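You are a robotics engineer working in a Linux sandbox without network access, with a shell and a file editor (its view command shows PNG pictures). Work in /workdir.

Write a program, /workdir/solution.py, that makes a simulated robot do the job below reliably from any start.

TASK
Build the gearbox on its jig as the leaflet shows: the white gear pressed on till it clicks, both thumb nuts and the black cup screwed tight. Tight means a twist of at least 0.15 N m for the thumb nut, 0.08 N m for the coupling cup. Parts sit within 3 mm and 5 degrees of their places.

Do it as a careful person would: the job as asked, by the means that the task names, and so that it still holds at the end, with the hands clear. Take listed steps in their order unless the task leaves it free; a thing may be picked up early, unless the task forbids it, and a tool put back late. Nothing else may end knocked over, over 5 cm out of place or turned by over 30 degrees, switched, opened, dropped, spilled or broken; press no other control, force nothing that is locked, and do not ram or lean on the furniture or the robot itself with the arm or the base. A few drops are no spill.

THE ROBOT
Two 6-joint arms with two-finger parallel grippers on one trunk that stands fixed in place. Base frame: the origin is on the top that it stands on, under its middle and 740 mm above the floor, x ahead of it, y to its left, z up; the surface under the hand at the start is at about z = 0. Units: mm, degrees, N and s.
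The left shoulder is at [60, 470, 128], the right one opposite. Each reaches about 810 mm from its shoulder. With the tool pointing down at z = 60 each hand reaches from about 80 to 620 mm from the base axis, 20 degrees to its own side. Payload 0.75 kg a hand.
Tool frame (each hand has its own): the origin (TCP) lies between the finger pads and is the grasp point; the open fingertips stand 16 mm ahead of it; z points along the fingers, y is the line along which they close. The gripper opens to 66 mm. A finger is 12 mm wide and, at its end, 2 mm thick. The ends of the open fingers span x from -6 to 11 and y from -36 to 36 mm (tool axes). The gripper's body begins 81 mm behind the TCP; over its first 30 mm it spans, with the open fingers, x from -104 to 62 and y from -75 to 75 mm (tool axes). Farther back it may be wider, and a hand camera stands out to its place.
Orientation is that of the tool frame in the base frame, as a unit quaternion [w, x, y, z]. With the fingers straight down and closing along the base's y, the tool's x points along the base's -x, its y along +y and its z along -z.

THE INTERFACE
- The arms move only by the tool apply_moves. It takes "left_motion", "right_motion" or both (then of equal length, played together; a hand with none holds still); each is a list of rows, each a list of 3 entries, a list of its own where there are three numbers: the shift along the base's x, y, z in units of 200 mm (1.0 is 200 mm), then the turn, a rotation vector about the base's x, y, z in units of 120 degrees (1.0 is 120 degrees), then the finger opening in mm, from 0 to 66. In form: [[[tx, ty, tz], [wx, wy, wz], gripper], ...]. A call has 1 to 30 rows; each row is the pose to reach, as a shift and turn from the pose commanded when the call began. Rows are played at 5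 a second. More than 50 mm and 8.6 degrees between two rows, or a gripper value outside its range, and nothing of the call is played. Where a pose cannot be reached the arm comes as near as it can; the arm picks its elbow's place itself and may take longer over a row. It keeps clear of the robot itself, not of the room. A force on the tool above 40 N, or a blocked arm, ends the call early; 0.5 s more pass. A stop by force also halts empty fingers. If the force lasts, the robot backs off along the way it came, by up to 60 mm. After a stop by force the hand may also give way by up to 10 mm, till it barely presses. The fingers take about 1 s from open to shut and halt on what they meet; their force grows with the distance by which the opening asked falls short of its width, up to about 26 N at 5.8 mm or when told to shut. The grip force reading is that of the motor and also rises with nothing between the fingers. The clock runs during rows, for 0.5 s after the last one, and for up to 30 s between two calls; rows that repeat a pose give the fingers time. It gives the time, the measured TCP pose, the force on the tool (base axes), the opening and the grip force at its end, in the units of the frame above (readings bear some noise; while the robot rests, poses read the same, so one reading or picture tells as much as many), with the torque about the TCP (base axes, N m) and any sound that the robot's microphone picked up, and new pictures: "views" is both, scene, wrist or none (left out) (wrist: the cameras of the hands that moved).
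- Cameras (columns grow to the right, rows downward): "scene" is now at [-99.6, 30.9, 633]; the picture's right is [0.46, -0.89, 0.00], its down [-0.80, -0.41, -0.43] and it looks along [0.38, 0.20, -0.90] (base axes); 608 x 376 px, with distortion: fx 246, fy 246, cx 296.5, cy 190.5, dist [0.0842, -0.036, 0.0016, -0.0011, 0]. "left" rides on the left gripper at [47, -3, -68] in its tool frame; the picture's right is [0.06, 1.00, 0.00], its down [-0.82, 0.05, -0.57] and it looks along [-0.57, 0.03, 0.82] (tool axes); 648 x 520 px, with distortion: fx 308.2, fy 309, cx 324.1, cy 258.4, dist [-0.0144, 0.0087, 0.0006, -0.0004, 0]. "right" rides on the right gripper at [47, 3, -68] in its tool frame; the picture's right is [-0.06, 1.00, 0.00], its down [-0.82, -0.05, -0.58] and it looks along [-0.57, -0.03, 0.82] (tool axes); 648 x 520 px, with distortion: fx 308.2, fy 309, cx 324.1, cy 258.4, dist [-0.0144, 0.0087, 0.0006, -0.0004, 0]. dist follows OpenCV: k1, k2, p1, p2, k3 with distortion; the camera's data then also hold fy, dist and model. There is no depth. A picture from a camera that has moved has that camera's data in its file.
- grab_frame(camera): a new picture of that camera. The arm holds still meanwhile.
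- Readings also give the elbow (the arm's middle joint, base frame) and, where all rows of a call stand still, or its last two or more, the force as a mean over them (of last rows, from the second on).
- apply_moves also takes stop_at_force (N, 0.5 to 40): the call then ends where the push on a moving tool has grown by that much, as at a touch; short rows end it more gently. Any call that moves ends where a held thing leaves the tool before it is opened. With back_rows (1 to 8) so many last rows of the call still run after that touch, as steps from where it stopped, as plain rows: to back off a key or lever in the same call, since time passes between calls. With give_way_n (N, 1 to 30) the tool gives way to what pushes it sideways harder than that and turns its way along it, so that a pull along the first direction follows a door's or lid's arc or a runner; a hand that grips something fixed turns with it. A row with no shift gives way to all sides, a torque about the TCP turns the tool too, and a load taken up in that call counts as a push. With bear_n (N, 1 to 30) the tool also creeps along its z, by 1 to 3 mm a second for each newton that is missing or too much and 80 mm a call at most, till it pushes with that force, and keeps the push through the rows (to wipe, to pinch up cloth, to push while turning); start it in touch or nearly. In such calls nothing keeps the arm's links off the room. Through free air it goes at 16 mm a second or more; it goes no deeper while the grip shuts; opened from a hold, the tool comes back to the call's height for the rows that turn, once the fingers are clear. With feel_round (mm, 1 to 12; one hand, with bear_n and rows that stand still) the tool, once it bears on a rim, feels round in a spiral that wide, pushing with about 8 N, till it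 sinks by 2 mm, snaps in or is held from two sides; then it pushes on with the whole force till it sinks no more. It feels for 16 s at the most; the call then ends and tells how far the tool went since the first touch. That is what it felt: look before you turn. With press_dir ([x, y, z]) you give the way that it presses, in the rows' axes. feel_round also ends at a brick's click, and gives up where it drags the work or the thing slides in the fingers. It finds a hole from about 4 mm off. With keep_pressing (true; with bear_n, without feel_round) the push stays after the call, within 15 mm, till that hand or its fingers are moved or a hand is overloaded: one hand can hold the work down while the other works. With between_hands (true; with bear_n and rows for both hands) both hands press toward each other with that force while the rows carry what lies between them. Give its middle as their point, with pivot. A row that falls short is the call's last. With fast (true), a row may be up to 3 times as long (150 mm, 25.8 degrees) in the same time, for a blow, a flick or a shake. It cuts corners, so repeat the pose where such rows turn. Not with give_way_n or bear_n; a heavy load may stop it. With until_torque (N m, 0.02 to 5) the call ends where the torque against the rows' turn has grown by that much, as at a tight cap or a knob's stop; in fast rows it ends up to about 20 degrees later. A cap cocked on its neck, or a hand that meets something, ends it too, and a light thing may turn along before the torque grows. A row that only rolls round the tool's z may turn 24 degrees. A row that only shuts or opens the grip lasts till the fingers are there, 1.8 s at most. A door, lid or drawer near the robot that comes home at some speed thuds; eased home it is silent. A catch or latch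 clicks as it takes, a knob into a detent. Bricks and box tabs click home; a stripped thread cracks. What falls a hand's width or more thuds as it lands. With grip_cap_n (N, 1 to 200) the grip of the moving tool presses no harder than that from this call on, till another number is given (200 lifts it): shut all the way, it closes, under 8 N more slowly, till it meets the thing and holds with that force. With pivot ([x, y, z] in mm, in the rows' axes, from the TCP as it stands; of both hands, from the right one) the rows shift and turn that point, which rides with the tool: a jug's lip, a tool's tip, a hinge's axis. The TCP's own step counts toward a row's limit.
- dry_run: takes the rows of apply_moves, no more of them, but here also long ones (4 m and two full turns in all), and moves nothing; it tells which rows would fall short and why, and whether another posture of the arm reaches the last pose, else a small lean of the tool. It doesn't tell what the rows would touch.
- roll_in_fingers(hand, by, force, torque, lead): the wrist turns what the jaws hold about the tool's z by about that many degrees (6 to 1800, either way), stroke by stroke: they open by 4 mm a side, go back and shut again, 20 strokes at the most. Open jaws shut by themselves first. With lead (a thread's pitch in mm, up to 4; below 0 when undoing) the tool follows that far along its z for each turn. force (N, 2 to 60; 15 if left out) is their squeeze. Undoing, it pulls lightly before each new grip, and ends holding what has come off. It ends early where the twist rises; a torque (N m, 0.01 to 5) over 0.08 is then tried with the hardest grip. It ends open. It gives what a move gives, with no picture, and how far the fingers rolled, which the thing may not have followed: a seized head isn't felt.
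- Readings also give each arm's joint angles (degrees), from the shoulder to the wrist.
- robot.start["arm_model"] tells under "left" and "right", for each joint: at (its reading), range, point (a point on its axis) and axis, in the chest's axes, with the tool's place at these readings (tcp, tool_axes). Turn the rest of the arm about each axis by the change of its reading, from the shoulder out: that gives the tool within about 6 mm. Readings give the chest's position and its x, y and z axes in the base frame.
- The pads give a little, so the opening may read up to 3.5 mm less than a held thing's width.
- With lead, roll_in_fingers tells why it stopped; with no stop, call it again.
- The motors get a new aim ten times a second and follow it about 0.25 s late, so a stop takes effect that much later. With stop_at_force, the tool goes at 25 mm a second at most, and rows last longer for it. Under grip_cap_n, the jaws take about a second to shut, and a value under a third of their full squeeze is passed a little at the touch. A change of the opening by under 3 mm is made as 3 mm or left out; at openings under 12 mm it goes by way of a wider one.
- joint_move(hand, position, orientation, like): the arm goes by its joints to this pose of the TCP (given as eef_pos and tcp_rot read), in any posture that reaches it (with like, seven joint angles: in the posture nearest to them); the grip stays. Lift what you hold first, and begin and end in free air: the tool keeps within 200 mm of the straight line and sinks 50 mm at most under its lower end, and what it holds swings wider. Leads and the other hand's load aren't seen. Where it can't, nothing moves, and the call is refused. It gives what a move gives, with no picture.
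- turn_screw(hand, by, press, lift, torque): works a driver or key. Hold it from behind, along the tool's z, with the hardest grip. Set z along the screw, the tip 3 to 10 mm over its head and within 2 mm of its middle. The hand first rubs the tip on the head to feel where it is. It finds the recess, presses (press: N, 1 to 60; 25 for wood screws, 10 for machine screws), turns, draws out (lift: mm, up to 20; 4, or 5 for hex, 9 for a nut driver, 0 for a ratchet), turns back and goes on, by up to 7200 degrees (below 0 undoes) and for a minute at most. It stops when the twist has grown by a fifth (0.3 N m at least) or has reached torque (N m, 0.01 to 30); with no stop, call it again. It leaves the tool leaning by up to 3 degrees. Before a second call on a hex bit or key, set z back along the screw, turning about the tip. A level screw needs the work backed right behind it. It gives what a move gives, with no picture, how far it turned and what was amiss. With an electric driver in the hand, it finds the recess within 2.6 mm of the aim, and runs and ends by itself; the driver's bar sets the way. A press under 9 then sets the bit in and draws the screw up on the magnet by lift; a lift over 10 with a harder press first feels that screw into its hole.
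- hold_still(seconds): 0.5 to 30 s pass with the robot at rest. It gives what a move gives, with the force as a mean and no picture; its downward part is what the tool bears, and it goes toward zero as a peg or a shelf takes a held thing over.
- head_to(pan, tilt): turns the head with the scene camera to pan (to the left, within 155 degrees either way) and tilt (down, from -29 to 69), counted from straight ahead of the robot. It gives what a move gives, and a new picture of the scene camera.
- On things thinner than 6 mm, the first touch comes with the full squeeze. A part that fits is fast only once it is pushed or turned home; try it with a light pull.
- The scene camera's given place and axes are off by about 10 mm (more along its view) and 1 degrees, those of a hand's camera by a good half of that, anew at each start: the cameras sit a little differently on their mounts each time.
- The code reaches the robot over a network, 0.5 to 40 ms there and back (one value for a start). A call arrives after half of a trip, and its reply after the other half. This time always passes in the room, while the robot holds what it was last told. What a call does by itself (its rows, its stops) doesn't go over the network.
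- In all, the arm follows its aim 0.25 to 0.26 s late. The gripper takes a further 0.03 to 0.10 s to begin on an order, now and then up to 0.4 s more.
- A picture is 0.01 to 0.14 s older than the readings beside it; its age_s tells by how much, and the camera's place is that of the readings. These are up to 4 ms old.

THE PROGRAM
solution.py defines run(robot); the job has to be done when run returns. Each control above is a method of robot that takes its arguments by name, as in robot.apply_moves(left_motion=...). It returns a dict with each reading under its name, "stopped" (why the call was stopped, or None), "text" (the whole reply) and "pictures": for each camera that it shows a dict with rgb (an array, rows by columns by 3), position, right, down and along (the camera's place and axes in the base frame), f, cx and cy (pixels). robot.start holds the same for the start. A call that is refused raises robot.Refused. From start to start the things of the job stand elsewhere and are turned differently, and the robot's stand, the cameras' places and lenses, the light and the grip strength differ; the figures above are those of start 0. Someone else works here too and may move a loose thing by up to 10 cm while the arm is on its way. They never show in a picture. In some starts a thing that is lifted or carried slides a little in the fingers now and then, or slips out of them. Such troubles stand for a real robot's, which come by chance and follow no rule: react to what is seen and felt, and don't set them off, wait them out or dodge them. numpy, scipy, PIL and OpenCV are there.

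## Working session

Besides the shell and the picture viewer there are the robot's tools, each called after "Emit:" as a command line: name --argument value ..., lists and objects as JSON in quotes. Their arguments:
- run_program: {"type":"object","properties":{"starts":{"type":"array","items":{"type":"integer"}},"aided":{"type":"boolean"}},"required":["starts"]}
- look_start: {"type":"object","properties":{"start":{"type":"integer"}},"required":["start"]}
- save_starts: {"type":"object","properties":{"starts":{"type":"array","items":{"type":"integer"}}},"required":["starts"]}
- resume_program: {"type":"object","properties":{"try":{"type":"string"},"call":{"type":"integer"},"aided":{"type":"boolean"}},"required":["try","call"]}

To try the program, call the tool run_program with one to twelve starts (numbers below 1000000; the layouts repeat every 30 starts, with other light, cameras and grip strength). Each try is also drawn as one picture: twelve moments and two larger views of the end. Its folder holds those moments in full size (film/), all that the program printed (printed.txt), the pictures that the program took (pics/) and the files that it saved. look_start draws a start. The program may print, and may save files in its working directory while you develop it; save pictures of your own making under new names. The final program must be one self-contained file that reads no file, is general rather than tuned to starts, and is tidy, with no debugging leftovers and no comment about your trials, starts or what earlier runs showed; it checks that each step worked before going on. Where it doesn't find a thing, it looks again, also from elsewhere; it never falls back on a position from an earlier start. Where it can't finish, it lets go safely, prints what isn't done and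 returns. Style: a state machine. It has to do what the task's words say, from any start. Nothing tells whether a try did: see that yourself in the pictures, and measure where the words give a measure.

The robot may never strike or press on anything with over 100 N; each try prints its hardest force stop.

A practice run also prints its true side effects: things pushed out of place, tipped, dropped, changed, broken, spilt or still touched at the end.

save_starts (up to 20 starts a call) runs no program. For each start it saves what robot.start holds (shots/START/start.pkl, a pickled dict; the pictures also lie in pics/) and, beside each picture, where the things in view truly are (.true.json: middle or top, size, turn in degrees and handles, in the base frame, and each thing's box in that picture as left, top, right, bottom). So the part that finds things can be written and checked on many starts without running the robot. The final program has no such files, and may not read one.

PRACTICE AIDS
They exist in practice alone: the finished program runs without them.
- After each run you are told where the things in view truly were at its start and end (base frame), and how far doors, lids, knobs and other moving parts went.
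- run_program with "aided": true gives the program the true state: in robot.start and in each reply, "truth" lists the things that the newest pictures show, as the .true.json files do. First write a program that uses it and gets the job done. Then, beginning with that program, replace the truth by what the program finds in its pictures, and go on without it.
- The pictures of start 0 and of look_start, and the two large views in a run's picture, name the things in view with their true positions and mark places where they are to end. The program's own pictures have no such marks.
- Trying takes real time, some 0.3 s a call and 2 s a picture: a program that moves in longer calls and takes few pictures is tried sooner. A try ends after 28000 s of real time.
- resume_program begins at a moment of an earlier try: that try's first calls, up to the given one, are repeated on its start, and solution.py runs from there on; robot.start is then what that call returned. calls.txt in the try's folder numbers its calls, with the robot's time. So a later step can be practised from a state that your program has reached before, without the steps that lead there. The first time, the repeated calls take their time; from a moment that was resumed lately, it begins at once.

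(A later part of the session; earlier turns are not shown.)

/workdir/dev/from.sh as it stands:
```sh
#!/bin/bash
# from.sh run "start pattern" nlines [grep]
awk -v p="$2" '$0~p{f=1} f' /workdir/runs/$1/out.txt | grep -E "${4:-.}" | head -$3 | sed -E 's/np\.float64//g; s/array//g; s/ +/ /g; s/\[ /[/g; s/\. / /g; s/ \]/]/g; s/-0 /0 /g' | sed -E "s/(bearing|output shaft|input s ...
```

Emit:
run_program --starts '[11,16,18,12,19,20,22,25,26,27,29,9]' --aided true

```text
start 11: the program ran to its end; ended at 1846 s after 794 calls; force stops 0; side effects: none; picture: runs/033_start11/film.png
truly, at the start (base frame, mm): sealed bearing middle [154.0, 96.0, 4.0], turned 161.0 degrees; sealed bearing middle [562.0, 493.0, 4.0], turned 40.0 degrees; sealed bearing middle [312.0, 366.0, 4.0], turned 95.0 degrees; sealed bearing middle [202.0, 376.0, 4.0], turned 148.0 degrees; input shaft middle [410.0, 445.0, 43.0], turned -90.0 degrees; geared output shaft middle [414.0, 81.0, 29.0], turned 113.0 degrees; bearing bridge middle [220.0, 256.0, 6.0], turned 86.0 degrees; gear spacer middle [283.0, 66.0, 4.0], turned -177.0 degrees; thumb nut middle [385.0, -62.0, 7.0], turned -14.0 degrees; thumb nut middle [416.0, 201.0, 7.0], turned -11.0 degrees; drive gear middle [427.0, 294.0, 5.0], turned 24.0 degrees; coupling cup middle [192.0, 49.0, 14.0], turned -166.0 degrees; yellow-ringed slick tyre middle [425.0, -306.0, 24.0], turned -90.0 degrees; car leaflet middle [626.0, -470.0, 133.0], turned -90.0 degrees; engine cowl middle [335.0, -310.0, 18.0], turned -90.0 degrees; red-ringed slick tyre middle [425.0, -230.0, 24.0], turned -90.0 degrees
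truly, at the end (base frame, mm): sealed bearing middle [335.0, 242.0, 58.0], turned -172.0 degrees; sealed bearing middle [335.0, 205.0, 58.0], turned 66.0 degrees; sealed bearing middle [335.0, 242.0, 20.0], turned 128.0 degrees; input shaft middle [335.0, 242.0, 51.0], turned -159.0 degrees; geared output shaft middle [335.0, 205.0, 42.0], turned 53.0 degrees; bearing bridge middle [335.0, 221.0, 52.0], turned -90.0 degrees; gear spacer middle [283.0, 66.0, 4.0], turned -177.0 degrees; thumb nut middle [335.0, 160.0, 60.0], turned -14.0 degrees; thumb nut middle [335.0, 282.0, 60.0], turned -71.0 degrees; drive gear middle [427.0, 294.0, 5.0], turned 24.0 degrees; coupling cup middle [192.0, 49.0, 14.0], turned -166.0 degrees; engine cowl middle [335.0, -310.0, 18.0], turned -90.0 degrees; yellow-ringed slick tyre middle [425.0, -306.0, 24.0], turned -90.0 degrees; red-ringed slick tyre middle [428.0, -270.0, 21.0], turned -82.0 degrees; car leaflet middle [626.0, -470.0, 133.0], turned -90.0 degrees; shim tin middle [125.0, 677.0, 9.0], turned -82.0 degrees
truly, parts that move: spares box right lid wing turns from 90 (shut) to 0 (open) degrees: 0 at the start, 0 to 0 on the way, 0 at the end; spares box right back ear turns from 90 (shut) to 0 (open) degrees: 0 at the start, 0 to 0 on the way, 0 at the end; spares box right side turns from 90 (shut) to 0 (open) degrees: 0 at the start, 0 to 0 on the way, 0 at the end
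upper input bearing: the part doesn't go down
upper input bearing: the part doesn't go down
upper input bearing: the part doesn't go down
upper input bearing: the part doesn't go down
upper input bearing: the part doesn't go down
spacer: the part isn't where it was
spacer: row 1 steps farther than a row can; nothing moved
spacer: not found
Not done: spacer, white gear, black cup

start 16: the program ran to its end; ended at 1449 s after 679 calls; force stops 0; side effects: none; picture: runs/033_start16/film.png
truly, at the start (base frame, mm): sealed bearing middle [480.0, 441.0, 4.0], turned 57.0 degrees; sealed bearing middle [48.0, 302.0, 4.0], turned 72.0 degrees; sealed bearing middle [422.0, 313.0, 4.0], turned 59.0 degrees; sealed bearing middle [178.0, 197.0, 4.0], turned -10.0 degrees; input shaft middle [410.0, 445.0, 43.0], turned -90.0 degrees; geared output shaft middle [257.0, 277.0, 29.0], turned -86.0 degrees; bearing bridge middle [432.0, -107.0, 6.0], turned 87.0 degrees; gear spacer middle [163.0, -17.0, 4.0], turned -74.0 degrees; thumb nut middle [431.0, 42.0, 7.0], turned -148.0 degrees; thumb nut middle [235.0, 178.0, 7.0], turned 6.0 degrees; drive gear middle [220.0, 43.0, 5.0], turned -85.0 degrees; coupling cup middle [499.0, -88.0, 14.0], turned 106.0 degrees; yellow-ringed slick tyre middle [425.0, -306.0, 24.0], turned -90.0 degrees; car leaflet middle [626.0, -470.0, 133.0], turned -90.0 degrees; engine cowl middle [335.0, -310.0, 18.0], turned -90.0 degrees; red-ringed slick tyre middle [425.0, -230.0, 24.0], turned -90.0 degrees
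truly, at the end (base frame, mm): sealed bearing middle [335.0, 242.0, 58.0], turned 157.0 degrees; sealed bearing middle [335.0, 242.0, 20.0], turned 103.0 degrees; sealed bearing middle [335.0, 205.0, 58.0], turned 57.0 degrees; sealed bearing middle [335.0, 204.0, 20.0], turned 1.0 degrees; geared output shaft middle [335.0, 204.0, 42.0], turned -145.0 degrees; bearing bridge middle [335.0, 221.0, 52.0], turned -90.0 degrees; thumb nut middle [335.0, 160.0, 60.0], turned 164.0 degrees; thumb nut middle [335.0, 282.0, 60.0], turned -27.0 degrees; drive gear middle [335.0, 242.0, 75.0], turned -76.0 degrees; coupling cup middle [335.0, 242.0, 94.0], turned 114.0 degrees; engine cowl middle [335.0, -310.0, 18.0], turned -90.0 degrees; yellow-ringed slick tyre middle [425.0, -306.0, 24.0], turned -90.0 degrees; shim tin middle [125.0, 677.0, 9.0], turned -82.0 degrees; spares box right back ear middle [241.0, 757.0, 2.0], turned to 0.0 degrees (shut 90.0, open 0.0); car leaflet middle [626.0, -470.0, 133.0], turned -90.0 degrees; spares box right lid wing middle [332.0, 767.0, 2.0], turned to 0.0 degrees (shut 90.0, open 0.0)
truly, parts that move: spares box right lid wing turns from 90 (shut) to 0 (open) degrees: 0 at the start, 0 to 0 on the way, 0 at the end; spares box right back ear turns from 90 (shut) to 0 (open) degrees: 0 at the start, 0 to 0 on the way, 0 at the end; spares box right side turns from 90 (shut) to 0 (open) degrees: 0 at the start, 0 to 0 on the way, 0 at the end
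The gearbox is built.

start 18: the program ran to its end; ended at 1561 s after 747 calls; force stops 0; side effects: none; picture: runs/033_start18/film.png
truly, at the start (base frame, mm): sealed bearing middle [446.0, 309.0, 4.0], turned 6.0 degrees; sealed bearing middle [255.0, 342.0, 4.0], turned 75.0 degrees; sealed bearing middle [181.0, 369.0, 4.0], turned 87.0 degrees; sealed bearing middle [206.0, 468.0, 4.0], turned -120.0 degrees; input shaft middle [410.0, 445.0, 43.0], turned -90.0 degrees; geared output shaft middle [453.0, 62.0, 29.0], turned 122.0 degrees; bearing bridge middle [211.0, 158.0, 6.0], turned 134.0 degrees; gear spacer middle [361.0, -86.0, 4.0], turned 151.0 degrees; thumb nut middle [418.0, -46.0, 7.0], turned -40.0 degrees; thumb nut middle [146.0, -17.0, 7.0], turned 103.0 degrees; drive gear middle [250.0, -48.0, 5.0], turned 142.0 degrees; coupling cup middle [308.0, 29.0, 14.0], turned 28.0 degrees; yellow-ringed slick tyre middle [425.0, -306.0, 24.0], turned -90.0 degrees; car leaflet middle [626.0, -470.0, 133.0], turned -90.0 degrees; engine cowl middle [335.0, -310.0, 18.0], turned -90.0 degrees; red-ringed slick tyre middle [425.0, -230.0, 24.0], turned -90.0 degrees
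truly, at the end (base frame, mm): sealed bearing middle [335.0, 242.0, 58.0], turned 50.0 degrees; sealed bearing middle [335.0, 242.0, 20.0], turned 64.0 degrees; sealed bearing middle [335.0, 204.0, 58.0], turned 56.0 degrees; sealed bearing middle [335.0, 204.0, 20.0], turned -170.0 degrees; geared output shaft middle [335.0, 204.0, 42.0], turned 74.0 degrees; bearing bridge middle [335.0, 221.0, 52.0], turned -90.0 degrees; thumb nut middle [335.0, 160.0, 60.0], turned -52.0 degrees; thumb nut middle [335.0, 282.0, 60.0], turned 90.0 degrees; drive gear middle [335.0, 242.0, 75.0], turned 147.0 degrees; coupling cup middle [335.0, 242.0, 94.0], turned 18.0 degrees; engine cowl middle [335.0, -310.0, 18.0], turned -90.0 degrees; yellow-ringed slick tyre middle [425.0, -306.0, 24.0], turned -90.0 degrees; car leaflet middle [626.0, -470.0, 133.0], turned -90.0 degrees; shim tin middle [125.0, 677.0, 9.0], turned -82.0 degrees; spares box right back ear middle [241.0, 757.0, 2.0], turned to 0.0 degrees (shut 90.0, open 0.0); front aerofoil middle [239.0, -265.0, 8.0], turned -90.0 degrees
truly, parts that move: spares box right lid wing turns from 90 (shut) to 0 (open) degrees: 0 at the start, 0 to 0 on the way, 0 at the end; spares box right back ear turns from 90 (shut) to 0 (open) degrees: 0 at the start, 0 to 0 on the way, 0 at the end; spares box right side turns from 90 (shut) to 0 (open) degrees: 0 at the start, 0 to 0 on the way, 0 at the end
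black cup: stopped in row 30 (left hand): the held thing left the tool; the commanded pose is now the measured one
The gearbox is built.

start 12: the program ran to its end; ended at 819 s after 336 calls; force stops 0; side effects: none; picture: runs/033_start12/film.png
truly, at the start (base frame, mm): sealed bearing middle [445.0, 234.0, 4.0], turned -159.0 degrees; sealed bearing middle [352.0, 516.0, 4.0], turned 41.0 degrees; sealed bearing middle [429.0, 122.0, 4.0], turned -115.0 degrees; sealed bearing middle [158.0, 182.0, 4.0], turned -110.0 degrees; input shaft middle [410.0, 445.0, 43.0], turned -90.0 degrees; geared output shaft middle [303.0, 389.0, 29.0], turned -134.0 degrees; bearing bridge middle [392.0, 17.0, 6.0], turned 147.0 degrees; gear spacer middle [495.0, 284.0, 4.0], turned -131.0 degrees; thumb nut middle [132.0, 47.0, 7.0], turned -1.0 degrees; thumb nut middle [223.0, 49.0, 7.0], turned 133.0 degrees; drive gear middle [238.0, -103.0, 5.0], turned 178.0 degrees; coupling cup middle [289.0, 42.0, 14.0], turned -128.0 degrees; yellow-ringed slick tyre middle [425.0, -306.0, 24.0], turned -90.0 degrees; car leaflet middle [626.0, -470.0, 133.0], turned -90.0 degrees; engine cowl middle [335.0, -310.0, 18.0], turned -90.0 degrees; red-ringed slick tyre middle [425.0, -230.0, 24.0], turned -90.0 degrees
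truly, at the end (base frame, mm): sealed bearing middle [445.0, 234.0, 4.0], turned -159.0 degrees; sealed bearing middle [335.0, 242.0, 20.0], turned -103.0 degrees; sealed bearing middle [158.0, 182.0, 4.0], turned -110.0 degrees; input shaft middle [335.0, 242.0, 51.0], turned -179.0 degrees; geared output shaft middle [335.0, 204.0, 42.0], turned 166.0 degrees; bearing bridge middle [335.0, 221.0, 52.0], turned -90.0 degrees; gear spacer middle [495.0, 284.0, 4.0], turned -131.0 degrees; thumb nut middle [132.0, 47.0, 7.0], turned -1.0 degrees; thumb nut middle [223.0, 49.0, 7.0], turned 133.0 degrees; drive gear middle [238.0, -103.0, 5.0], turned 178.0 degrees; coupling cup middle [289.0, 42.0, 14.0], turned -128.0 degrees; engine cowl middle [335.0, -310.0, 18.0], turned -90.0 degrees; yellow-ringed slick tyre middle [425.0, -306.0, 24.0], turned -90.0 degrees; shim tin middle [125.0, 677.0, 9.0], turned -82.0 degrees; car leaflet middle [626.0, -470.0, 133.0], turned -90.0 degrees; spares box right back ear middle [241.0, 757.0, 2.0], turned to 0.0 degrees (shut 90.0, open 0.0)
truly, parts that move: spares box right lid wing turns from 90 (shut) to 0 (open) degrees: 0 at the start, 0 to 0 on the way, 0 at the end; spares box right back ear turns from 90 (shut) to 0 (open) degrees: 0 at the start, 0 to 0 on the way, 0 at the end; spares box right side turns from 90 (shut) to 0 (open) degrees: 0 at the start, 0 to 0 on the way, 0 at the end
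bridge: the part isn't at its seat
bridge: not found
Not done: bridge, first thumb nut, second thumb nut, upper output bearing, upper input bearing, spacer, white gear, black cup

start 19: the program ran to its end; ended at 1553 s after 757 calls; force stops 0; side effects: none; picture: runs/033_start19/film.png
truly, at the start (base frame, mm): sealed bearing middle [360.0, 485.0, 4.0], turned -54.0 degrees; sealed bearing middle [206.0, 199.0, 4.0], turned 16.0 degrees; sealed bearing middle [437.0, 208.0, 4.0], turned -176.0 degrees; sealed bearing middle [236.0, 466.0, 4.0], turned 33.0 degrees; input shaft middle [410.0, 445.0, 43.0], turned -90.0 degrees; geared output shaft middle [285.0, 210.0, 29.0], turned -17.0 degrees; bearing bridge middle [338.0, -53.0, 6.0], turned 136.0 degrees; gear spacer middle [490.0, 107.0, 4.0], turned 135.0 degrees; thumb nut middle [275.0, 407.0, 7.0], turned -63.0 degrees; thumb nut middle [432.0, 61.0, 7.0], turned -86.0 degrees; drive gear middle [81.0, 121.0, 5.0], turned 131.0 degrees; coupling cup middle [224.0, -66.0, 14.0], turned -123.0 degrees; yellow-ringed slick tyre middle [425.0, -306.0, 24.0], turned -90.0 degrees; car leaflet middle [626.0, -470.0, 133.0], turned -90.0 degrees; engine cowl middle [335.0, -310.0, 18.0], turned -90.0 degrees; red-ringed slick tyre middle [425.0, -230.0, 24.0], turned -90.0 degrees
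truly, at the end (base frame, mm): sealed bearing middle [335.0, 204.0, 58.0], turned -106.0 degrees; sealed bearing middle [335.0, 204.0, 20.0], turned 22.0 degrees; sealed bearing middle [335.0, 242.0, 58.0], turned -171.0 degrees; sealed bearing middle [335.0, 242.0, 20.0], turned -23.0 degrees; geared output shaft middle [335.0, 204.0, 42.0], turned -61.0 degrees; bearing bridge middle [335.0, 221.0, 52.0], turned -90.0 degrees; thumb nut middle [335.0, 160.0, 60.0], turned -158.0 degrees; thumb nut middle [335.0, 282.0, 60.0], turned -123.0 degrees; drive gear middle [335.0, 242.0, 75.0], turned 166.0 degrees; coupling cup middle [335.0, 242.0, 94.0], turned -121.0 degrees; engine cowl middle [335.0, -310.0, 18.0], turned -90.0 degrees; yellow-ringed slick tyre middle [425.0, -306.0, 24.0], turned -90.0 degrees; car leaflet middle [626.0, -470.0, 133.0], turned -90.0 degrees; shim tin middle [125.0, 677.0, 9.0], turned -82.0 degrees; spares box right back ear middle [241.0, 757.0, 2.0], turned to 0.0 degrees (shut 90.0, open 0.0); spares box right lid wing middle [332.0, 767.0, 2.0], turned to 0.0 degrees (shut 90.0, open 0.0)
truly, parts that move: spares box right lid wing turns from 90 (shut) to 0 (open) degrees: 0 at the start, 0 to 0 on the way, 0 at the end; spares box right back ear turns from 90 (shut) to 0 (open) degrees: 0 at the start, 0 to 0 on the way, 0 at the end; spares box right side turns from 90 (shut) to 0 (open) degrees: 0 at the start, 0 to 0 on the way, 0 at the end
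first thumb nut: stopped in row 16 (left hand): the held thing left the tool; the commanded pose is now the measured one
second thumb nut: stopped in row 19 (left hand): the held thing left the tool; the commanded pose is now the measured one
second thumb nut: stopped in row 3 (left hand): the arm was blocked (hand on something outside); the commanded pose is now the measured one
second thumb nut: stopped in row 22 (left hand): the held thing left the tool; the commanded pose is now the measured one
second thumb nut: stopped in row 20 (left hand): the held thing left the tool; the commanded pose is now the measured one
The gearbox is built.

start 20: the program ran to its end; ended at 1521 s after 743 calls; force stops 0; side effects: none; picture: runs/033_start20/film.png
truly, at the start (base frame, mm): sealed bearing middle [447.0, 202.0, 4.0], turned -121.0 degrees; sealed bearing middle [256.0, 151.0, 4.0], turned 159.0 degrees; sealed bearing middle [281.0, 522.0, 4.0], turned 32.0 degrees; sealed bearing middle [440.0, 275.0, 4.0], turned -163.0 degrees; input shaft middle [410.0, 395.0, 43.0], turned -90.0 degrees; geared output shaft middle [441.0, 480.0, 29.0], turned 177.0 degrees; bearing bridge middle [115.0, 84.0, 6.0], turned -120.0 degrees; gear spacer middle [398.0, 103.0, 4.0], turned -112.0 degrees; thumb nut middle [213.0, 96.0, 7.0], turned -108.0 degrees; thumb nut middle [283.0, -190.0, 7.0], turned -171.0 degrees; drive gear middle [219.0, 313.0, 5.0], turned 50.0 degrees; coupling cup middle [235.0, 51.0, 14.0], turned 74.0 degrees; left side pod middle [321.0, -275.0, 12.0], turned -90.0 degrees; red-ringed slick tyre middle [425.0, -280.0, 24.0], turned -90.0 degrees; gearbox leaflet middle [594.0, 261.0, 133.0], turned -87.0 degrees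; front aerofoil middle [239.0, -315.0, 8.0], turned -90.0 degrees
truly, at the end (base frame, mm): sealed bearing middle [335.0, 192.0, 58.0], turned -88.0 degrees; sealed bearing middle [335.0, 155.0, 20.0], turned 167.0 degrees; sealed bearing middle [335.0, 192.0, 20.0], turned -20.0 degrees; sealed bearing middle [335.0, 154.0, 58.0], turned -164.0 degrees; geared output shaft middle [335.0, 155.0, 42.0], turned 119.0 degrees; bearing bridge middle [335.0, 171.0, 52.0], turned -90.0 degrees; thumb nut middle [335.0, 232.0, 60.0], turned -49.0 degrees; thumb nut middle [335.0, 110.0, 60.0], turned -155.0 degrees; drive gear middle [335.0, 192.0, 75.0], turned 32.0 degrees; coupling cup middle [335.0, 192.0, 94.0], turned 72.0 degrees; engine cowl middle [336.0, -360.0, 18.0], turned -90.0 degrees; yellow-ringed slick tyre middle [425.0, -356.0, 24.0], turned -90.0 degrees; spares box right back ear middle [241.0, 707.0, 2.0], turned to 0.0 degrees (shut 90.0, open 0.0); front aerofoil middle [239.0, -315.0, 8.0], turned -90.0 degrees; spares box right lid wing middle [332.0, 717.0, 2.0], turned to 0.0 degrees (shut 90.0, open 0.0); shim tin middle [125.0, 627.0, 9.0], turned -82.0 degrees
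truly, parts that move: spares box right lid wing turns from 90 (shut) to 0 (open) degrees: 0 at the start, 0 to 0 on the way, 0 at the end; spares box right back ear turns from 90 (shut) to 0 (open) degrees: 0 at the start, 0 to 0 on the way, 0 at the end; spares box right side turns from 90 (shut) to 0 (open) degrees: 0 at the start, 0 to 0 on the way, 0 at the end; spares box lid turns from 90 (shut) to 0 (open) degrees: 0 at the start, 0 to 0 on the way, 0 at the end
first thumb nut: stopped in row 22 (left hand): the held thing left the tool; the commanded pose is now the measured one
first thumb nut: stopped in row 3 (left hand): the arm was blocked (hand on something outside); the commanded pose is now the measured one
The gearbox is built.

start 22: the program ran to its end; ended at 1540 s after 715 calls; force stops 0; side effects: none; picture: runs/033_start22/film.png
truly, at the start (base frame, mm): sealed bearing middle [199.0, 162.0, 4.0], turned -158.0 degrees; sealed bearing middle [449.0, 286.0, 4.0], turned 98.0 degrees; sealed bearing middle [290.0, 366.0, 4.0], turned 54.0 degrees; sealed bearing middle [430.0, 169.0, 4.0], turned -124.0 degrees; input shaft middle [410.0, 445.0, 43.0], turned -90.0 degrees; geared output shaft middle [427.0, 79.0, 29.0], turned 33.0 degrees; bearing bridge middle [452.0, -43.0, 6.0], turned -13.0 degrees; gear spacer middle [92.0, 191.0, 4.0], turned -23.0 degrees; thumb nut middle [168.0, 264.0, 7.0], turned 31.0 degrees; thumb nut middle [91.0, -43.0, 7.0], turned 155.0 degrees; drive gear middle [321.0, -29.0, 5.0], turned 4.0 degrees; coupling cup middle [347.0, 80.0, 14.0], turned -69.0 degrees; gearbox leaflet middle [611.0, 252.0, 133.0], turned -92.0 degrees; left side pod middle [321.0, -225.0,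 12.0], turned -90.0 degrees; red-ringed slick tyre middle [425.0, -230.0, 24.0], turned -90.0 degrees; front aerofoil middle [239.0, -265.0, 8.0], turned -90.0 degrees
truly, at the end (base frame, mm): sealed bearing middle [335.0, 204.0, 20.0], turned -156.0 degrees; sealed bearing middle [335.0, 242.0, 58.0], turned 135.0 degrees; sealed bearing middle [335.0, 242.0, 20.0], turned 28.0 degrees; sealed bearing middle [335.0, 204.0, 58.0], turned -152.0 degrees; geared output shaft middle [335.0, 204.0, 42.0], turned -26.0 degrees; bearing bridge middle [335.0, 221.0, 52.0], turned -90.0 degrees; thumb nut middle [335.0, 282.0, 60.0], turned -5.0 degrees; thumb nut middle [335.0, 160.0, 60.0], turned 139.0 degrees; drive gear middle [335.0, 242.0, 75.0], turned 8.0 degrees; coupling cup middle [335.0, 242.0, 94.0], turned -63.0 degrees; engine cowl middle [336.0, -310.0, 18.0], turned -90.0 degrees; yellow-ringed slick tyre middle [425.0, -306.0, 24.0], turned -90.0 degrees; shim tin middle [125.0, 677.0, 9.0], turned -82.0 degrees; spares box right back ear middle [241.0, 757.0, 2.0], turned to 0.0 degrees (shut 90.0, open 0.0); car leaflet middle [626.0, -470.0, 133.0], turned -90.0 degrees; spares box right lid wing middle [332.0, 767.0, 2.0], turned to 0.0 degrees (shut 90.0, open 0.0)
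truly, parts that move: spares box right lid wing turns from 90 (shut) to 0 (open) degrees: 0 at the start, 0 to 0 on the way, 0 at the end; spares box right back ear turns from 90 (shut) to 0 (open) degrees: 0 at the start, 0 to 0 on the way, 0 at the end; spares box right side turns from 90 (shut) to 0 (open) degrees: 0 at the start, 0 to 0 on the way, 0 at the end
bridge: the fingers don't get down beside the part
The gearbox is built.

start 25: the program ran to its end; ended at 800 s after 321 calls; force stops 0; side effects: none; picture: runs/033_start25/film.png
truly, at the start (base frame, mm): sealed bearing middle [249.0, 438.0, 4.0], turned 123.0 degrees; sealed bearing middle [357.0, 552.0, 4.0], turned 30.0 degrees; sealed bearing middle [227.0, 237.0, 4.0], turned -55.0 degrees; sealed bearing middle [477.0, 324.0, 4.0], turned 165.0 degrees; input shaft middle [410.0, 445.0, 43.0], turned -90.0 degrees; geared output shaft middle [196.0, 152.0, 29.0], turned 55.0 degrees; bearing bridge middle [465.0, -83.0, 6.0], turned -100.0 degrees; gear spacer middle [419.0, 267.0, 4.0], turned 174.0 degrees; thumb nut middle [262.0, -80.0, 7.0], turned 10.0 degrees; thumb nut middle [397.0, -70.0, 7.0], turned 142.0 degrees; drive gear middle [190.0, -41.0, 5.0], turned -50.0 degrees; coupling cup middle [407.0, -9.0, 14.0], turned -8.0 degrees; yellow-ringed slick tyre middle [425.0, -306.0, 24.0], turned -90.0 degrees; car leaflet middle [626.0, -470.0, 133.0], turned -90.0 degrees; engine cowl middle [335.0, -310.0, 18.0], turned -90.0 degrees; red-ringed slick tyre middle [425.0, -230.0, 24.0], turned -90.0 degrees
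truly, at the end (base frame, mm): sealed bearing middle [335.0, 204.0, 20.0], turned 79.0 degrees; sealed bearing middle [335.0, 242.0, 20.0], turned -18.0 degrees; sealed bearing middle [247.0, 318.0, 4.0], turned -52.0 degrees; sealed bearing middle [477.0, 324.0, 4.0], turned 165.0 degrees; input shaft middle [335.0, 242.0, 51.0], turned -179.0 degrees; geared output shaft middle [335.0, 204.0, 42.0], turned 54.0 degrees; bearing bridge middle [465.0, -83.0, 6.0], turned -100.0 degrees; gear spacer middle [419.0, 267.0, 4.0], turned 174.0 degrees; thumb nut middle [262.0, -80.0, 7.0], turned 10.0 degrees; thumb nut middle [397.0, -70.0, 7.0], turned 142.0 degrees; drive gear middle [190.0, -41.0, 5.0], turned -50.0 degrees; coupling cup middle [407.0, -9.0, 14.0], turned -8.0 degrees; engine cowl middle [335.0, -310.0, 18.0], turned -90.0 degrees; yellow-ringed slick tyre middle [425.0, -306.0, 24.0], turned -90.0 degrees; front aerofoil middle [239.0, -265.0, 8.0], turned -90.0 degrees; shim tin middle [125.0, 677.0, 9.0], turned -82.0 degrees
truly, parts that move: spares box right lid wing turns from 90 (shut) to 0 (open) degrees: 0 at the start, 0 to 0 on the way, 0 at the end; spares box right back ear turns from 90 (shut) to 0 (open) degrees: 0 at the start, 0 to 0 on the way, 0 at the end; spares box right side turns from 90 (shut) to 0 (open) degrees: 0 at the start, 0 to 0 on the way, 0 at the end
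lower output bearing: the part isn't where it was
bridge: no hand gets at the part
bridge: no hand gets at the part
bridge: no hand gets at the part
bridge: no hand gets at the part
bridge: no hand gets at the part
bridge: no hand gets at the part
bridge: no hand gets at the part
bridge: no hand gets at the part
bridge: no hand gets at the part
bridge: no hand gets at the part
bridge: no hand gets at the part
bridge: no hand gets at the part
Not done: bridge, first thumb nut, second thumb nut, upper output bearing, upper input bearing, spacer, white gear, black cup

start 26: the program ran to its end; ended at 1449 s after 681 calls; force stops 0; side effects: none; picture: runs/033_start26/film.png
truly, at the start (base frame, mm): sealed bearing middle [372.0, 436.0, 4.0], turned 101.0 degrees; sealed bearing middle [248.0, 271.0, 4.0], turned 157.0 degrees; sealed bearing middle [345.0, -47.0, 4.0], turned 114.0 degrees; sealed bearing middle [445.0, 146.0, 4.0], turned -120.0 degrees; input shaft middle [410.0, 345.0, 43.0], turned -90.0 degrees; geared output shaft middle [150.0, 310.0, 29.0], turned 75.0 degrees; bearing bridge middle [143.0, 58.0, 6.0], turned -129.0 degrees; gear spacer middle [440.0, 77.0, 4.0], turned 125.0 degrees; thumb nut middle [491.0, -192.0, 7.0], turned -44.0 degrees; thumb nut middle [446.0, 31.0, 7.0], turned -169.0 degrees; drive gear middle [222.0, 192.0, 5.0], turned -50.0 degrees; coupling cup middle [236.0, 14.0, 14.0], turned -40.0 degrees; yellow-ringed slick tyre middle [425.0, -406.0, 24.0], turned -90.0 degrees; engine cowl middle [335.0, -410.0, 18.0], turned -90.0 degrees; red-ringed slick tyre middle [425.0, -330.0, 24.0], turned -90.0 degrees; left side pod middle [321.0, -325.0, 12.0], turned -90.0 degrees
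truly, at the end (base frame, mm): sealed bearing middle [335.0, 105.0, 20.0], turned 42.0 degrees; sealed bearing middle [335.0, 142.0, 20.0], turned 168.0 degrees; sealed bearing middle [335.0, 142.0, 58.0], turned 118.0 degrees; sealed bearing middle [335.0, 104.0, 58.0], turned -121.0 degrees; geared output shaft middle [335.0, 105.0, 42.0], turned 73.0 degrees; bearing bridge middle [335.0, 121.0, 52.0], turned -90.0 degrees; thumb nut middle [335.0, 60.0, 60.0], turned -164.0 degrees; thumb nut middle [335.0, 182.0, 60.0], turned 147.0 degrees; drive gear middle [335.0, 142.0, 75.0], turned -30.0 degrees; coupling cup middle [335.0, 142.0, 94.0], turned -38.0 degrees; engine cowl middle [335.0, -410.0, 18.0], turned -90.0 degrees; yellow-ringed slick tyre middle [425.0, -406.0, 24.0], turned -90.0 degrees; spares box right lid wing middle [332.0, 667.0, 2.0], turned to 0.0 degrees (shut 90.0, open 0.0); left side pod middle [321.0, -325.0, 12.0], turned -90.0 degrees; spares box right back ear middle [241.0, 657.0, 2.0], turned to 0.0 degrees (shut 90.0, open 0.0); red-ringed slick tyre middle [425.0, -330.0, 24.0], turned -90.0 degrees
truly, parts that move: spares box right lid wing turns from 90 (shut) to 0 (open) degrees: 0 at the start, 0 to 0 on the way, 0 at the end; spares box right back ear turns from 90 (shut) to 0 (open) degrees: 0 at the start, 0 to 0 on the way, 0 at the end; spares box right side turns from 90 (shut) to 0 (open) degrees: 0 at the start, 0 to 0 on the way, 0 at the end
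white gear: the part isn't where it was
The gearbox is built.

start 27: the program ran to its end; ended at 1415 s after 663 calls; force stops 0; side effects: none; picture: runs/033_start27/film.png
truly, at the start (base frame, mm): sealed bearing middle [468.0, 204.0, 4.0], turned -155.0 degrees; sealed bearing middle [571.0, 503.0, 4.0], turned 78.0 degrees; sealed bearing middle [182.0, 309.0, 4.0], turned 140.0 degrees; sealed bearing middle [297.0, 469.0, 4.0], turned -106.0 degrees; input shaft middle [410.0, 445.0, 43.0], turned -90.0 degrees; geared output shaft middle [198.0, 227.0, 29.0], turned -161.0 degrees; bearing bridge middle [434.0, -57.0, 6.0], turned -84.0 degrees; gear spacer middle [318.0, -72.0, 4.0], turned 6.0 degrees; thumb nut middle [203.0, -4.0, 7.0], turned 60.0 degrees; thumb nut middle [407.0, 136.0, 7.0], turned -79.0 degrees; drive gear middle [336.0, -12.0, 5.0], turned -87.0 degrees; coupling cup middle [336.0, 48.0, 14.0], turned -131.0 degrees; yellow-ringed slick tyre middle [425.0, -306.0, 24.0], turned -90.0 degrees; car leaflet middle [626.0, -470.0, 133.0], turned -90.0 degrees; engine cowl middle [335.0, -310.0, 18.0], turned -90.0 degrees; red-ringed slick tyre middle [425.0, -230.0, 24.0], turned -90.0 degrees
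truly, at the end (base frame, mm): sealed bearing middle [335.0, 205.0, 58.0], turned -36.0 degrees; sealed bearing middle [335.0, 242.0, 58.0], turned -135.0 degrees; sealed bearing middle [335.0, 242.0, 20.0], turned 141.0 degrees; sealed bearing middle [335.0, 205.0, 20.0], turned -160.0 degrees; geared output shaft middle [335.0, 205.0, 42.0], turned 169.0 degrees; bearing bridge middle [335.0, 221.0, 52.0], turned -90.0 degrees; thumb nut middle [335.0, 160.0, 60.0], turned 41.0 degrees; thumb nut middle [335.0, 282.0, 60.0], turned -122.0 degrees; drive gear middle [335.0, 242.0, 75.0], turned -121.0 degrees; coupling cup middle [335.0, 242.0, 94.0], turned -137.0 degrees; engine cowl middle [335.0, -310.0, 18.0], turned -90.0 degrees; yellow-ringed slick tyre middle [425.0, -306.0, 24.0], turned -90.0 degrees; car leaflet middle [626.0, -470.0, 133.0], turned -90.0 degrees; shim tin middle [125.0, 677.0, 9.0], turned -82.0 degrees; spares box right back ear middle [241.0, 757.0, 2.0], turned to 0.0 degrees (shut 90.0, open 0.0); spares box right lid wing middle [332.0, 767.0, 2.0], turned to 0.0 degrees (shut 90.0, open 0.0)
truly, parts that move: spares box right lid wing turns from 90 (shut) to 0 (open) degrees: 0 at the start, 0 to 0 on the way, 0 at the end; spares box right back ear turns from 90 (shut) to 0 (open) degrees: 0 at the start, 0 to 0 on the way, 0 at the end; spares box right side turns from 90 (shut) to 0 (open) degrees: 0 at the start, 0 to 0 on the way, 0 at the end
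The gearbox is built.

start 29: the program ran to its end; ended at 2695 s after 1395 calls; force stops 3, the hardest at 45 N; side effects: none; picture: runs/033_start29/film.png
truly, at the start (base frame, mm): sealed bearing middle [244.0, -17.0, 4.0], turned -130.0 degrees; sealed bearing middle [226.0, 383.0, 4.0], turned 79.0 degrees; sealed bearing middle [348.0, 310.0, 4.0], turned 1.0 degrees; sealed bearing middle [170.0, 140.0, 4.0], turned 38.0 degrees; input shaft middle [410.0, 395.0, 43.0], turned -90.0 degrees; geared output shaft middle [447.0, 262.0, 29.0], turned 82.0 degrees; bearing bridge middle [395.0, -148.0, 6.0], turned -103.0 degrees; gear spacer middle [251.0, -81.0, 4.0], turned -2.0 degrees; thumb nut middle [262.0, 277.0, 7.0], turned -39.0 degrees; thumb nut middle [469.0, 202.0, 7.0], turned -169.0 degrees; drive gear middle [254.0, 112.0, 5.0], turned 36.0 degrees; coupling cup middle [462.0, -112.0, 14.0], turned -126.0 degrees; left side pod middle [321.0, -275.0, 12.0], turned -90.0 degrees; red-ringed slick tyre middle [425.0, -280.0, 24.0], turned -90.0 degrees; front aerofoil middle [239.0, -315.0, 8.0], turned -90.0 degrees; yellow-ringed slick tyre middle [425.0, -356.0, 24.0], turned -90.0 degrees
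truly, at the end (base frame, mm): sealed bearing middle [335.0, 192.0, 20.0], turned 59.0 degrees; sealed bearing middle [348.0, 310.0, 4.0], turned 1.0 degrees; sealed bearing middle [170.0, 140.0, 4.0], turned 38.0 degrees; input shaft middle [335.0, 192.0, 51.0], turned -165.0 degrees; geared output shaft middle [335.0, 154.0, 42.0], turned 21.0 degrees; bearing bridge middle [335.0, 172.0, 52.0], turned -90.0 degrees; gear spacer middle [251.0, -81.0, 4.0], turned -2.0 degrees; thumb nut middle [335.0, 232.0, 61.0], turned -153.0 degrees; thumb nut middle [469.0, 202.0, 7.0], turned -169.0 degrees; drive gear middle [254.0, 112.0, 5.0], turned 36.0 degrees; coupling cup middle [462.0, -112.0, 14.0], turned -126.0 degrees; engine cowl middle [336.0, -360.0, 18.0], turned -90.0 degrees; yellow-ringed slick tyre middle [425.0, -356.0, 24.0], turned -90.0 degrees; spares box right back ear middle [241.0, 707.0, 2.0], turned to 0.0 degrees (shut 90.0, open 0.0); spares box right lid wing middle [332.0, 717.0, 2.0], turned to 0.0 degrees (shut 90.0, open 0.0); shim tin middle [125.0, 627.0, 9.0], turned -82.0 degrees
truly, parts that move: spares box right lid wing turns from 90 (shut) to 0 (open) degrees: 0 at the start, 0 to 0 on the way, 0 at the end; spares box right back ear turns from 90 (shut) to 0 (open) degrees: 0 at the start, 0 to 0 on the way, 0 at the end; spares box right side turns from 90 (shut) to 0 (open) degrees: 0 at the start, 0 to 0 on the way, 0 at the end; spares box lid turns from 90 (shut) to 0 (open) degrees: 0 at the start, 0 to 0 on the way, 0 at the end
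first thumb nut: stopped in row 9 (left hand): the held thing left the tool; the commanded pose is now the measured one
first thumb nut: the part isn't at its seat
first thumb nut: stopped in row 3 (left hand): the force on the tool passed its limit at 40 N (the readings are from after the stop); the commanded pose is now the measured one
first thumb nut: stopped in row 3 (left hand): the force on the tool passed its limit at 40 N (the readings are from after the stop); the commanded pose is now the measured one
first thumb nut: stopped in row 3 (left hand): the force on the tool passed its limit at 45 N (the readings are from after the stop); the commanded pose is now the measured one
Not done: first thumb nut, second thumb nut, upper output bearing, upper input bearing, spacer, white gear, black cup

start 9: the program ran to its end; ended at 1671 s after 814 calls; force stops 0; side effects: none; picture: runs/033_start9/film.png
truly, at the start (base frame, mm): sealed bearing middle [256.0, 160.0, 4.0], turned -155.0 degrees; sealed bearing middle [232.0, 225.0, 4.0], turned -109.0 degrees; sealed bearing middle [309.0, 382.0, 4.0], turned 167.0 degrees; sealed bearing middle [411.0, 67.0, 4.0], turned 46.0 degrees; input shaft middle [410.0, 395.0, 43.0], turned -90.0 degrees; geared output shaft middle [449.0, 239.0, 29.0], turned 82.0 degrees; bearing bridge middle [184.0, -175.0, 6.0], turned -88.0 degrees; gear spacer middle [181.0, 204.0, 4.0], turned -166.0 degrees; thumb nut middle [326.0, -123.0, 7.0], turned 154.0 degrees; thumb nut middle [162.0, 128.0, 7.0], turned -135.0 degrees; drive gear middle [431.0, -89.0, 5.0], turned 74.0 degrees; coupling cup middle [297.0, -193.0, 14.0], turned 73.0 degrees; left side pod middle [321.0, -275.0, 12.0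], turned -90.0 degrees; red-ringed slick tyre middle [425.0, -280.0, 24.0], turned -90.0 degrees; gearbox leaflet middle [619.0, 170.0, 133.0], turned -90.0 degrees; front aerofoil middle [239.0, -315.0, 8.0], turned -90.0 degrees
truly, at the end (base frame, mm): sealed bearing middle [335.0, 155.0, 20.0], turned -144.0 degrees; sealed bearing middle [335.0, 192.0, 20.0], turned -95.0 degrees; sealed bearing middle [335.0, 192.0, 58.0], turned 152.0 degrees; sealed bearing middle [335.0, 155.0, 58.0], turned 46.0 degrees; geared output shaft middle [335.0, 155.0, 42.0], turned 69.0 degrees; bearing bridge middle [334.0, 171.0, 52.0], turned -90.0 degrees; thumb nut middle [335.0, 110.0, 60.0], turned 156.0 degrees; thumb nut middle [335.0, 232.0, 60.0], turned -150.0 degrees; drive gear middle [335.0, 192.0, 75.0], turned 108.0 degrees; coupling cup middle [335.0, 192.0, 94.0], turned 105.0 degrees; engine cowl middle [336.0, -360.0, 18.0], turned -90.0 degrees; yellow-ringed slick tyre middle [425.0, -356.0, 24.0], turned -90.0 degrees; spares box right back ear middle [241.0, 707.0, 2.0], turned to 0.0 degrees (shut 90.0, open 0.0); spares box right lid wing middle [332.0, 717.0, 2.0], turned to 0.0 degrees (shut 90.0, open 0.0); shim tin middle [125.0, 627.0, 9.0], turned -82.0 degrees; red-ringed slick tyre middle [425.0, -280.0, 24.0], turned -90.0 degrees
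truly, parts that move: spares box right lid wing turns from 90 (shut) to 0 (open) degrees: 0 at the start, 0 to 0 on the way, 0 at the end; spares box right back ear turns from 90 (shut) to 0 (open) degrees: 0 at the start, 0 to 0 on the way, 0 at the end; spares box right side turns from 90 (shut) to 0 (open) degrees: 0 at the start, 0 to 0 on the way, 0 at the end; spares box lid turns from 90 (shut) to 0 (open) degrees: 0 at the start, 0 to 0 on the way, 0 at the end
first thumb nut: stopped in row 17 (left hand): the held thing left the tool; the commanded pose is now the measured one
first thumb nut: stopped in row 17 (left hand): the held thing left the tool; the commanded pose is now the measured one
first thumb nut: stopped in row 3 (left hand): the arm was blocked (hand on something outside); the commanded pose is now the measured one
first thumb nut: stopped in row 14 (left hand): the held thing left the tool; the commanded pose is now the measured one
The gearbox is built.
```

```bash
cd /workdir && cp -r src old/src_033; dev/from.sh 033_start20 "pick first thumb" 34 | grep -v " jig "; echo; dev/from.sh 033_start29 "check first thumb" 40 | grep -v " jig "
```

```text
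[204] ## pick first thumb nut 460.2
[204] plan left [-68 409 -110 -75 0 0 0.] 39 [214 95 6.] 0 0.97 | err [-0.7 0.2 -0.7] tilt 0 [0.0 13.0] 
[206] close [[0.8 -0.1 1.6 -0.2 0  -0] 0.95] [215 95 8.] 0 1.0 | err [0.1 0.1 0.9] tilt 0 [0.0 13.0] 
[212] grasp [-0.08 -0.56 0.34]
[215] held 22.4 [0.2 0.1 0 0 -0.1] 0.81 [215 94 27.] 0 1.0 | err [0 -0.3 1.2] tilt 0 [19.0 32.0] 
[215] ## fit first thumb nut 481.3
[218] held 22.4 [-0.1 -0.1 0.2 0 -0] 0.95 [339 231 81.] 0 1.0 | err [0.6 0.6 0.1] tilt 0 [75.0 88.0] 
[223] over 14.3 [0.74 0.31 16.45]
[224] dip [0.12 -0.36 15.25] [-1.6 1.2 2.4]
[225] scr [-0.2 -0.08 10.96] [-0.8 0.9 0.2]
[226] scr [0.15 -0.23 6.47] [0.3 0 2.9]
[228] ## check first thumb nut 511.0
[232] check [-0.02 -0.87 6] 2.28 0.89 [338 230 66.] 2 1.0 | err [0 -0.1 -0.6] tilt 0 [60.0 73.0] 
[232] ## screw first thumb nut 516.6
[240] stroke 297.61 5.18 22.4 [-0.94 -0.08 8.31] 0.05 [0.4 -3.1 2.2] False 66.0
[245] stroke 297.38 4.36 22.4 [0.01 -0.24 7.72] 0.02 [5.6 -6.2 1.5] False 66.0
[250] stroke 297.42 3.55 22.4 [-0.03 -0.18 6.85] 0.11 [4.4 -3.5 0.5] False 66.0
[256] stroke 297.85 2.73 22.4 [-0.44 -0.14 6.52] 0.04 [2.1 -2.6 2.4] False 66.0
[261] stroke 297.29 1.92 22.4 [-0.27 -0.15 5.46] 0.09 [5.1 -4.3 2.6] False 66.0
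[268] stroke 297.91 1.1 22.4 [-0.96 -0.16 4.41] 0.09 [4.4 -3.5 2.9] False 66.0
[276] proof False 0:7 3:2 6:3 9:2
[277] stroke 238.5 0.42 22.4 [0.45 0.46 4.08] 0.11 [4.5 -2.5 5.3] False 66.0
[287] proof False 0:6 3:3 6:5 9:5
[288] stroke 238.72 -0.27 22.4 [-0.32 -0.01 2.97] 0.02 [4.7 -4.9 1.9] False 66.0
[296] proof False 0:7 3:12 6:7 9:7
[297] stroke 237.05 -0.95 22.4 [-1.49 -1.63 2.69] 0.31 [4 -5.2 0.2] False 66.0
[305] proof False 0:5 3:11 6:16 8:27
[306] !! ['stopped in row 22 left hand: the held thing left the tool; the commanded pose is now the measured one']
[306] SETBACK stopped in row 22 left hand: the held thing left the tool; the commanded pose is now the measured one
[306] ## recover first thumb nut 666.7
[308] ## check first thumb nut 669.4

[234] ## check first thumb nut 522.8
[238] check [-2.02 0.53 1.55] 9.91 0.26 [335 226 62.] 10 1.0 | NO TRUTH
[238] ## search first thumb nut 527.9
[247] have [169 135 4.] 0 1.0 | err [-1.3 -0.4 -0.1] tilt 0 [0.0 8.0] 
[247] have [351 303 4.] 0 1.0 | err [0.3 0.3 -0.3] tilt 0 [0.0 8.0] 
[247] have [471 193 6.] 0 0.94 | err [0.6 0 -0.7] tilt 0 [0.0 13.0] 
[247] have [247 -87 4.] 0 0.89 | err [-0.8 -0.2 -0.1] tilt 0 [0.0 8.0] 
[247] have [253 106 4.] 0 1.0 | err [-0.8 0 -0.8] tilt 0 [0.0 9.0] 
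[247] have [458 -122 14.] 0 0.81 | err [-0.4 -1.5 -0.2] tilt 0 [0.0 28.0] 
[247] have [186 280 4.] 12 0.78 | err [-0.2 -0.2 -3.2] tilt 180 [0.0 13.0] 
[247] ## pick first thumb nut 548.6
[247] plan left [-56 228 -112 3 1 -12 0.] 39 [186 280 4.] 12 0.78 | err [-0.2 -0.2 -3.2] tilt 180 [0.0 13.0] 
[249] close [[-0.9 0.1 -1.2 0  0  -0.5] 0.67] [185 280 3.] 12 1.0 | err [-1.1 -0.2 -4.4] tilt 180 [0.0 13.0] 
[254] !! ['stopped in row 3 left hand: the force on the tool passed its limit at 40 N the readings are from after the stop; the commanded pose is now 
[254] SETBACK stopped in row 3 left hand: the force on the tool passed its limit at 40 N the readings are from after the stop; the commanded pose is n
[254] ## recover first thumb nut 568.9
[256] ## search first thumb nut 571.5
[265] have [169 135 4.] 0 1.0 | err [-1.3 -0.4 -0.1] tilt 0 [0.0 8.0] 
[265] have [351 303 4.] 0 1.0 | err [0.3 0.3 -0.3] tilt 0 [0.0 8.0] 
[265] have [471 193 6.] 0 0.94 | err [0.6 0 -0.7] tilt 0 [0.0 13.0] 
[265] have [247 -87 4.] 0 0.89 | err [-0.8 -0.2 -0.1] tilt 0 [0.0 8.0] 
[265] have [253 106 4.] 0 1.0 | err [-0.8 0 -0.8] tilt 0 [0.0 9.0] 
[265] have [458 -122 14.] 0 0.81 | err [-0.4 -1.5 -0.2] tilt 0 [0.0 28.0] 
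[265] have [186 280 7.] 0 0.82 | err [-0.7 -0.9 -0.5] tilt 180 [0.0 13.0] 
[265] ## pick first thumb nut 593.0
[265] plan left [-57 231 -109 -75 0 0 0.] 39 [186 280 7.] 0 0.82 | err [-0.7 -0.9 -0.5] tilt 180 [0.0 13.0] 
[268] close [[0.2 0.8 -4.9 0  0  -0] 0.73] [186 280 2.] 0 1.0 | err [-0.5 -0.1 -5.4] tilt 180 [0.0 13.0] 
[274] !! ['stopped in row 3 left hand: the force on the tool passed its limit at 40 N the readings are from after the stop; the commanded pose is now 
[274] SETBACK stopped in row 3 left hand: the force on the tool passed its limit at 40 N the readings are from after the stop; the commanded pose is n
[274] ## recover first thumb nut 612.2
[276] ## search first thumb nut 614.9
[285] have [169 135 4.] 0 1.0 | err [-1.3 -0.4 -0.1] tilt 0 [0.0 8.0] 
[285] have [351 303 4.] 0 1.0 | err [0.3 0.3 -0.3] tilt 0 [0.0 8.0] 
[285] have [471 193 6.] 0 0.94 | err [0.6 0 -0.7] tilt 0 [0.0 13.0] 
[285] have [247 -87 4.] 0 0.89 | err [-0.8 -0.2 -0.1] tilt 0 [0.0 8.0] 
[285] have [253 106 4.] 0 1.0 | err [-0.8 0 -0.8] tilt 0 [0.0 9.0] 
[285] have [458 -122 14.] 0 0.81 | err [-0.4 -1.5 -0.2] tilt 0 [0.0 28.0] 
[285] have [186 279 6.] 0 0.78 | err [-0.6 -1.2 -0.5] tilt 180 [0.0 13.0] 
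```

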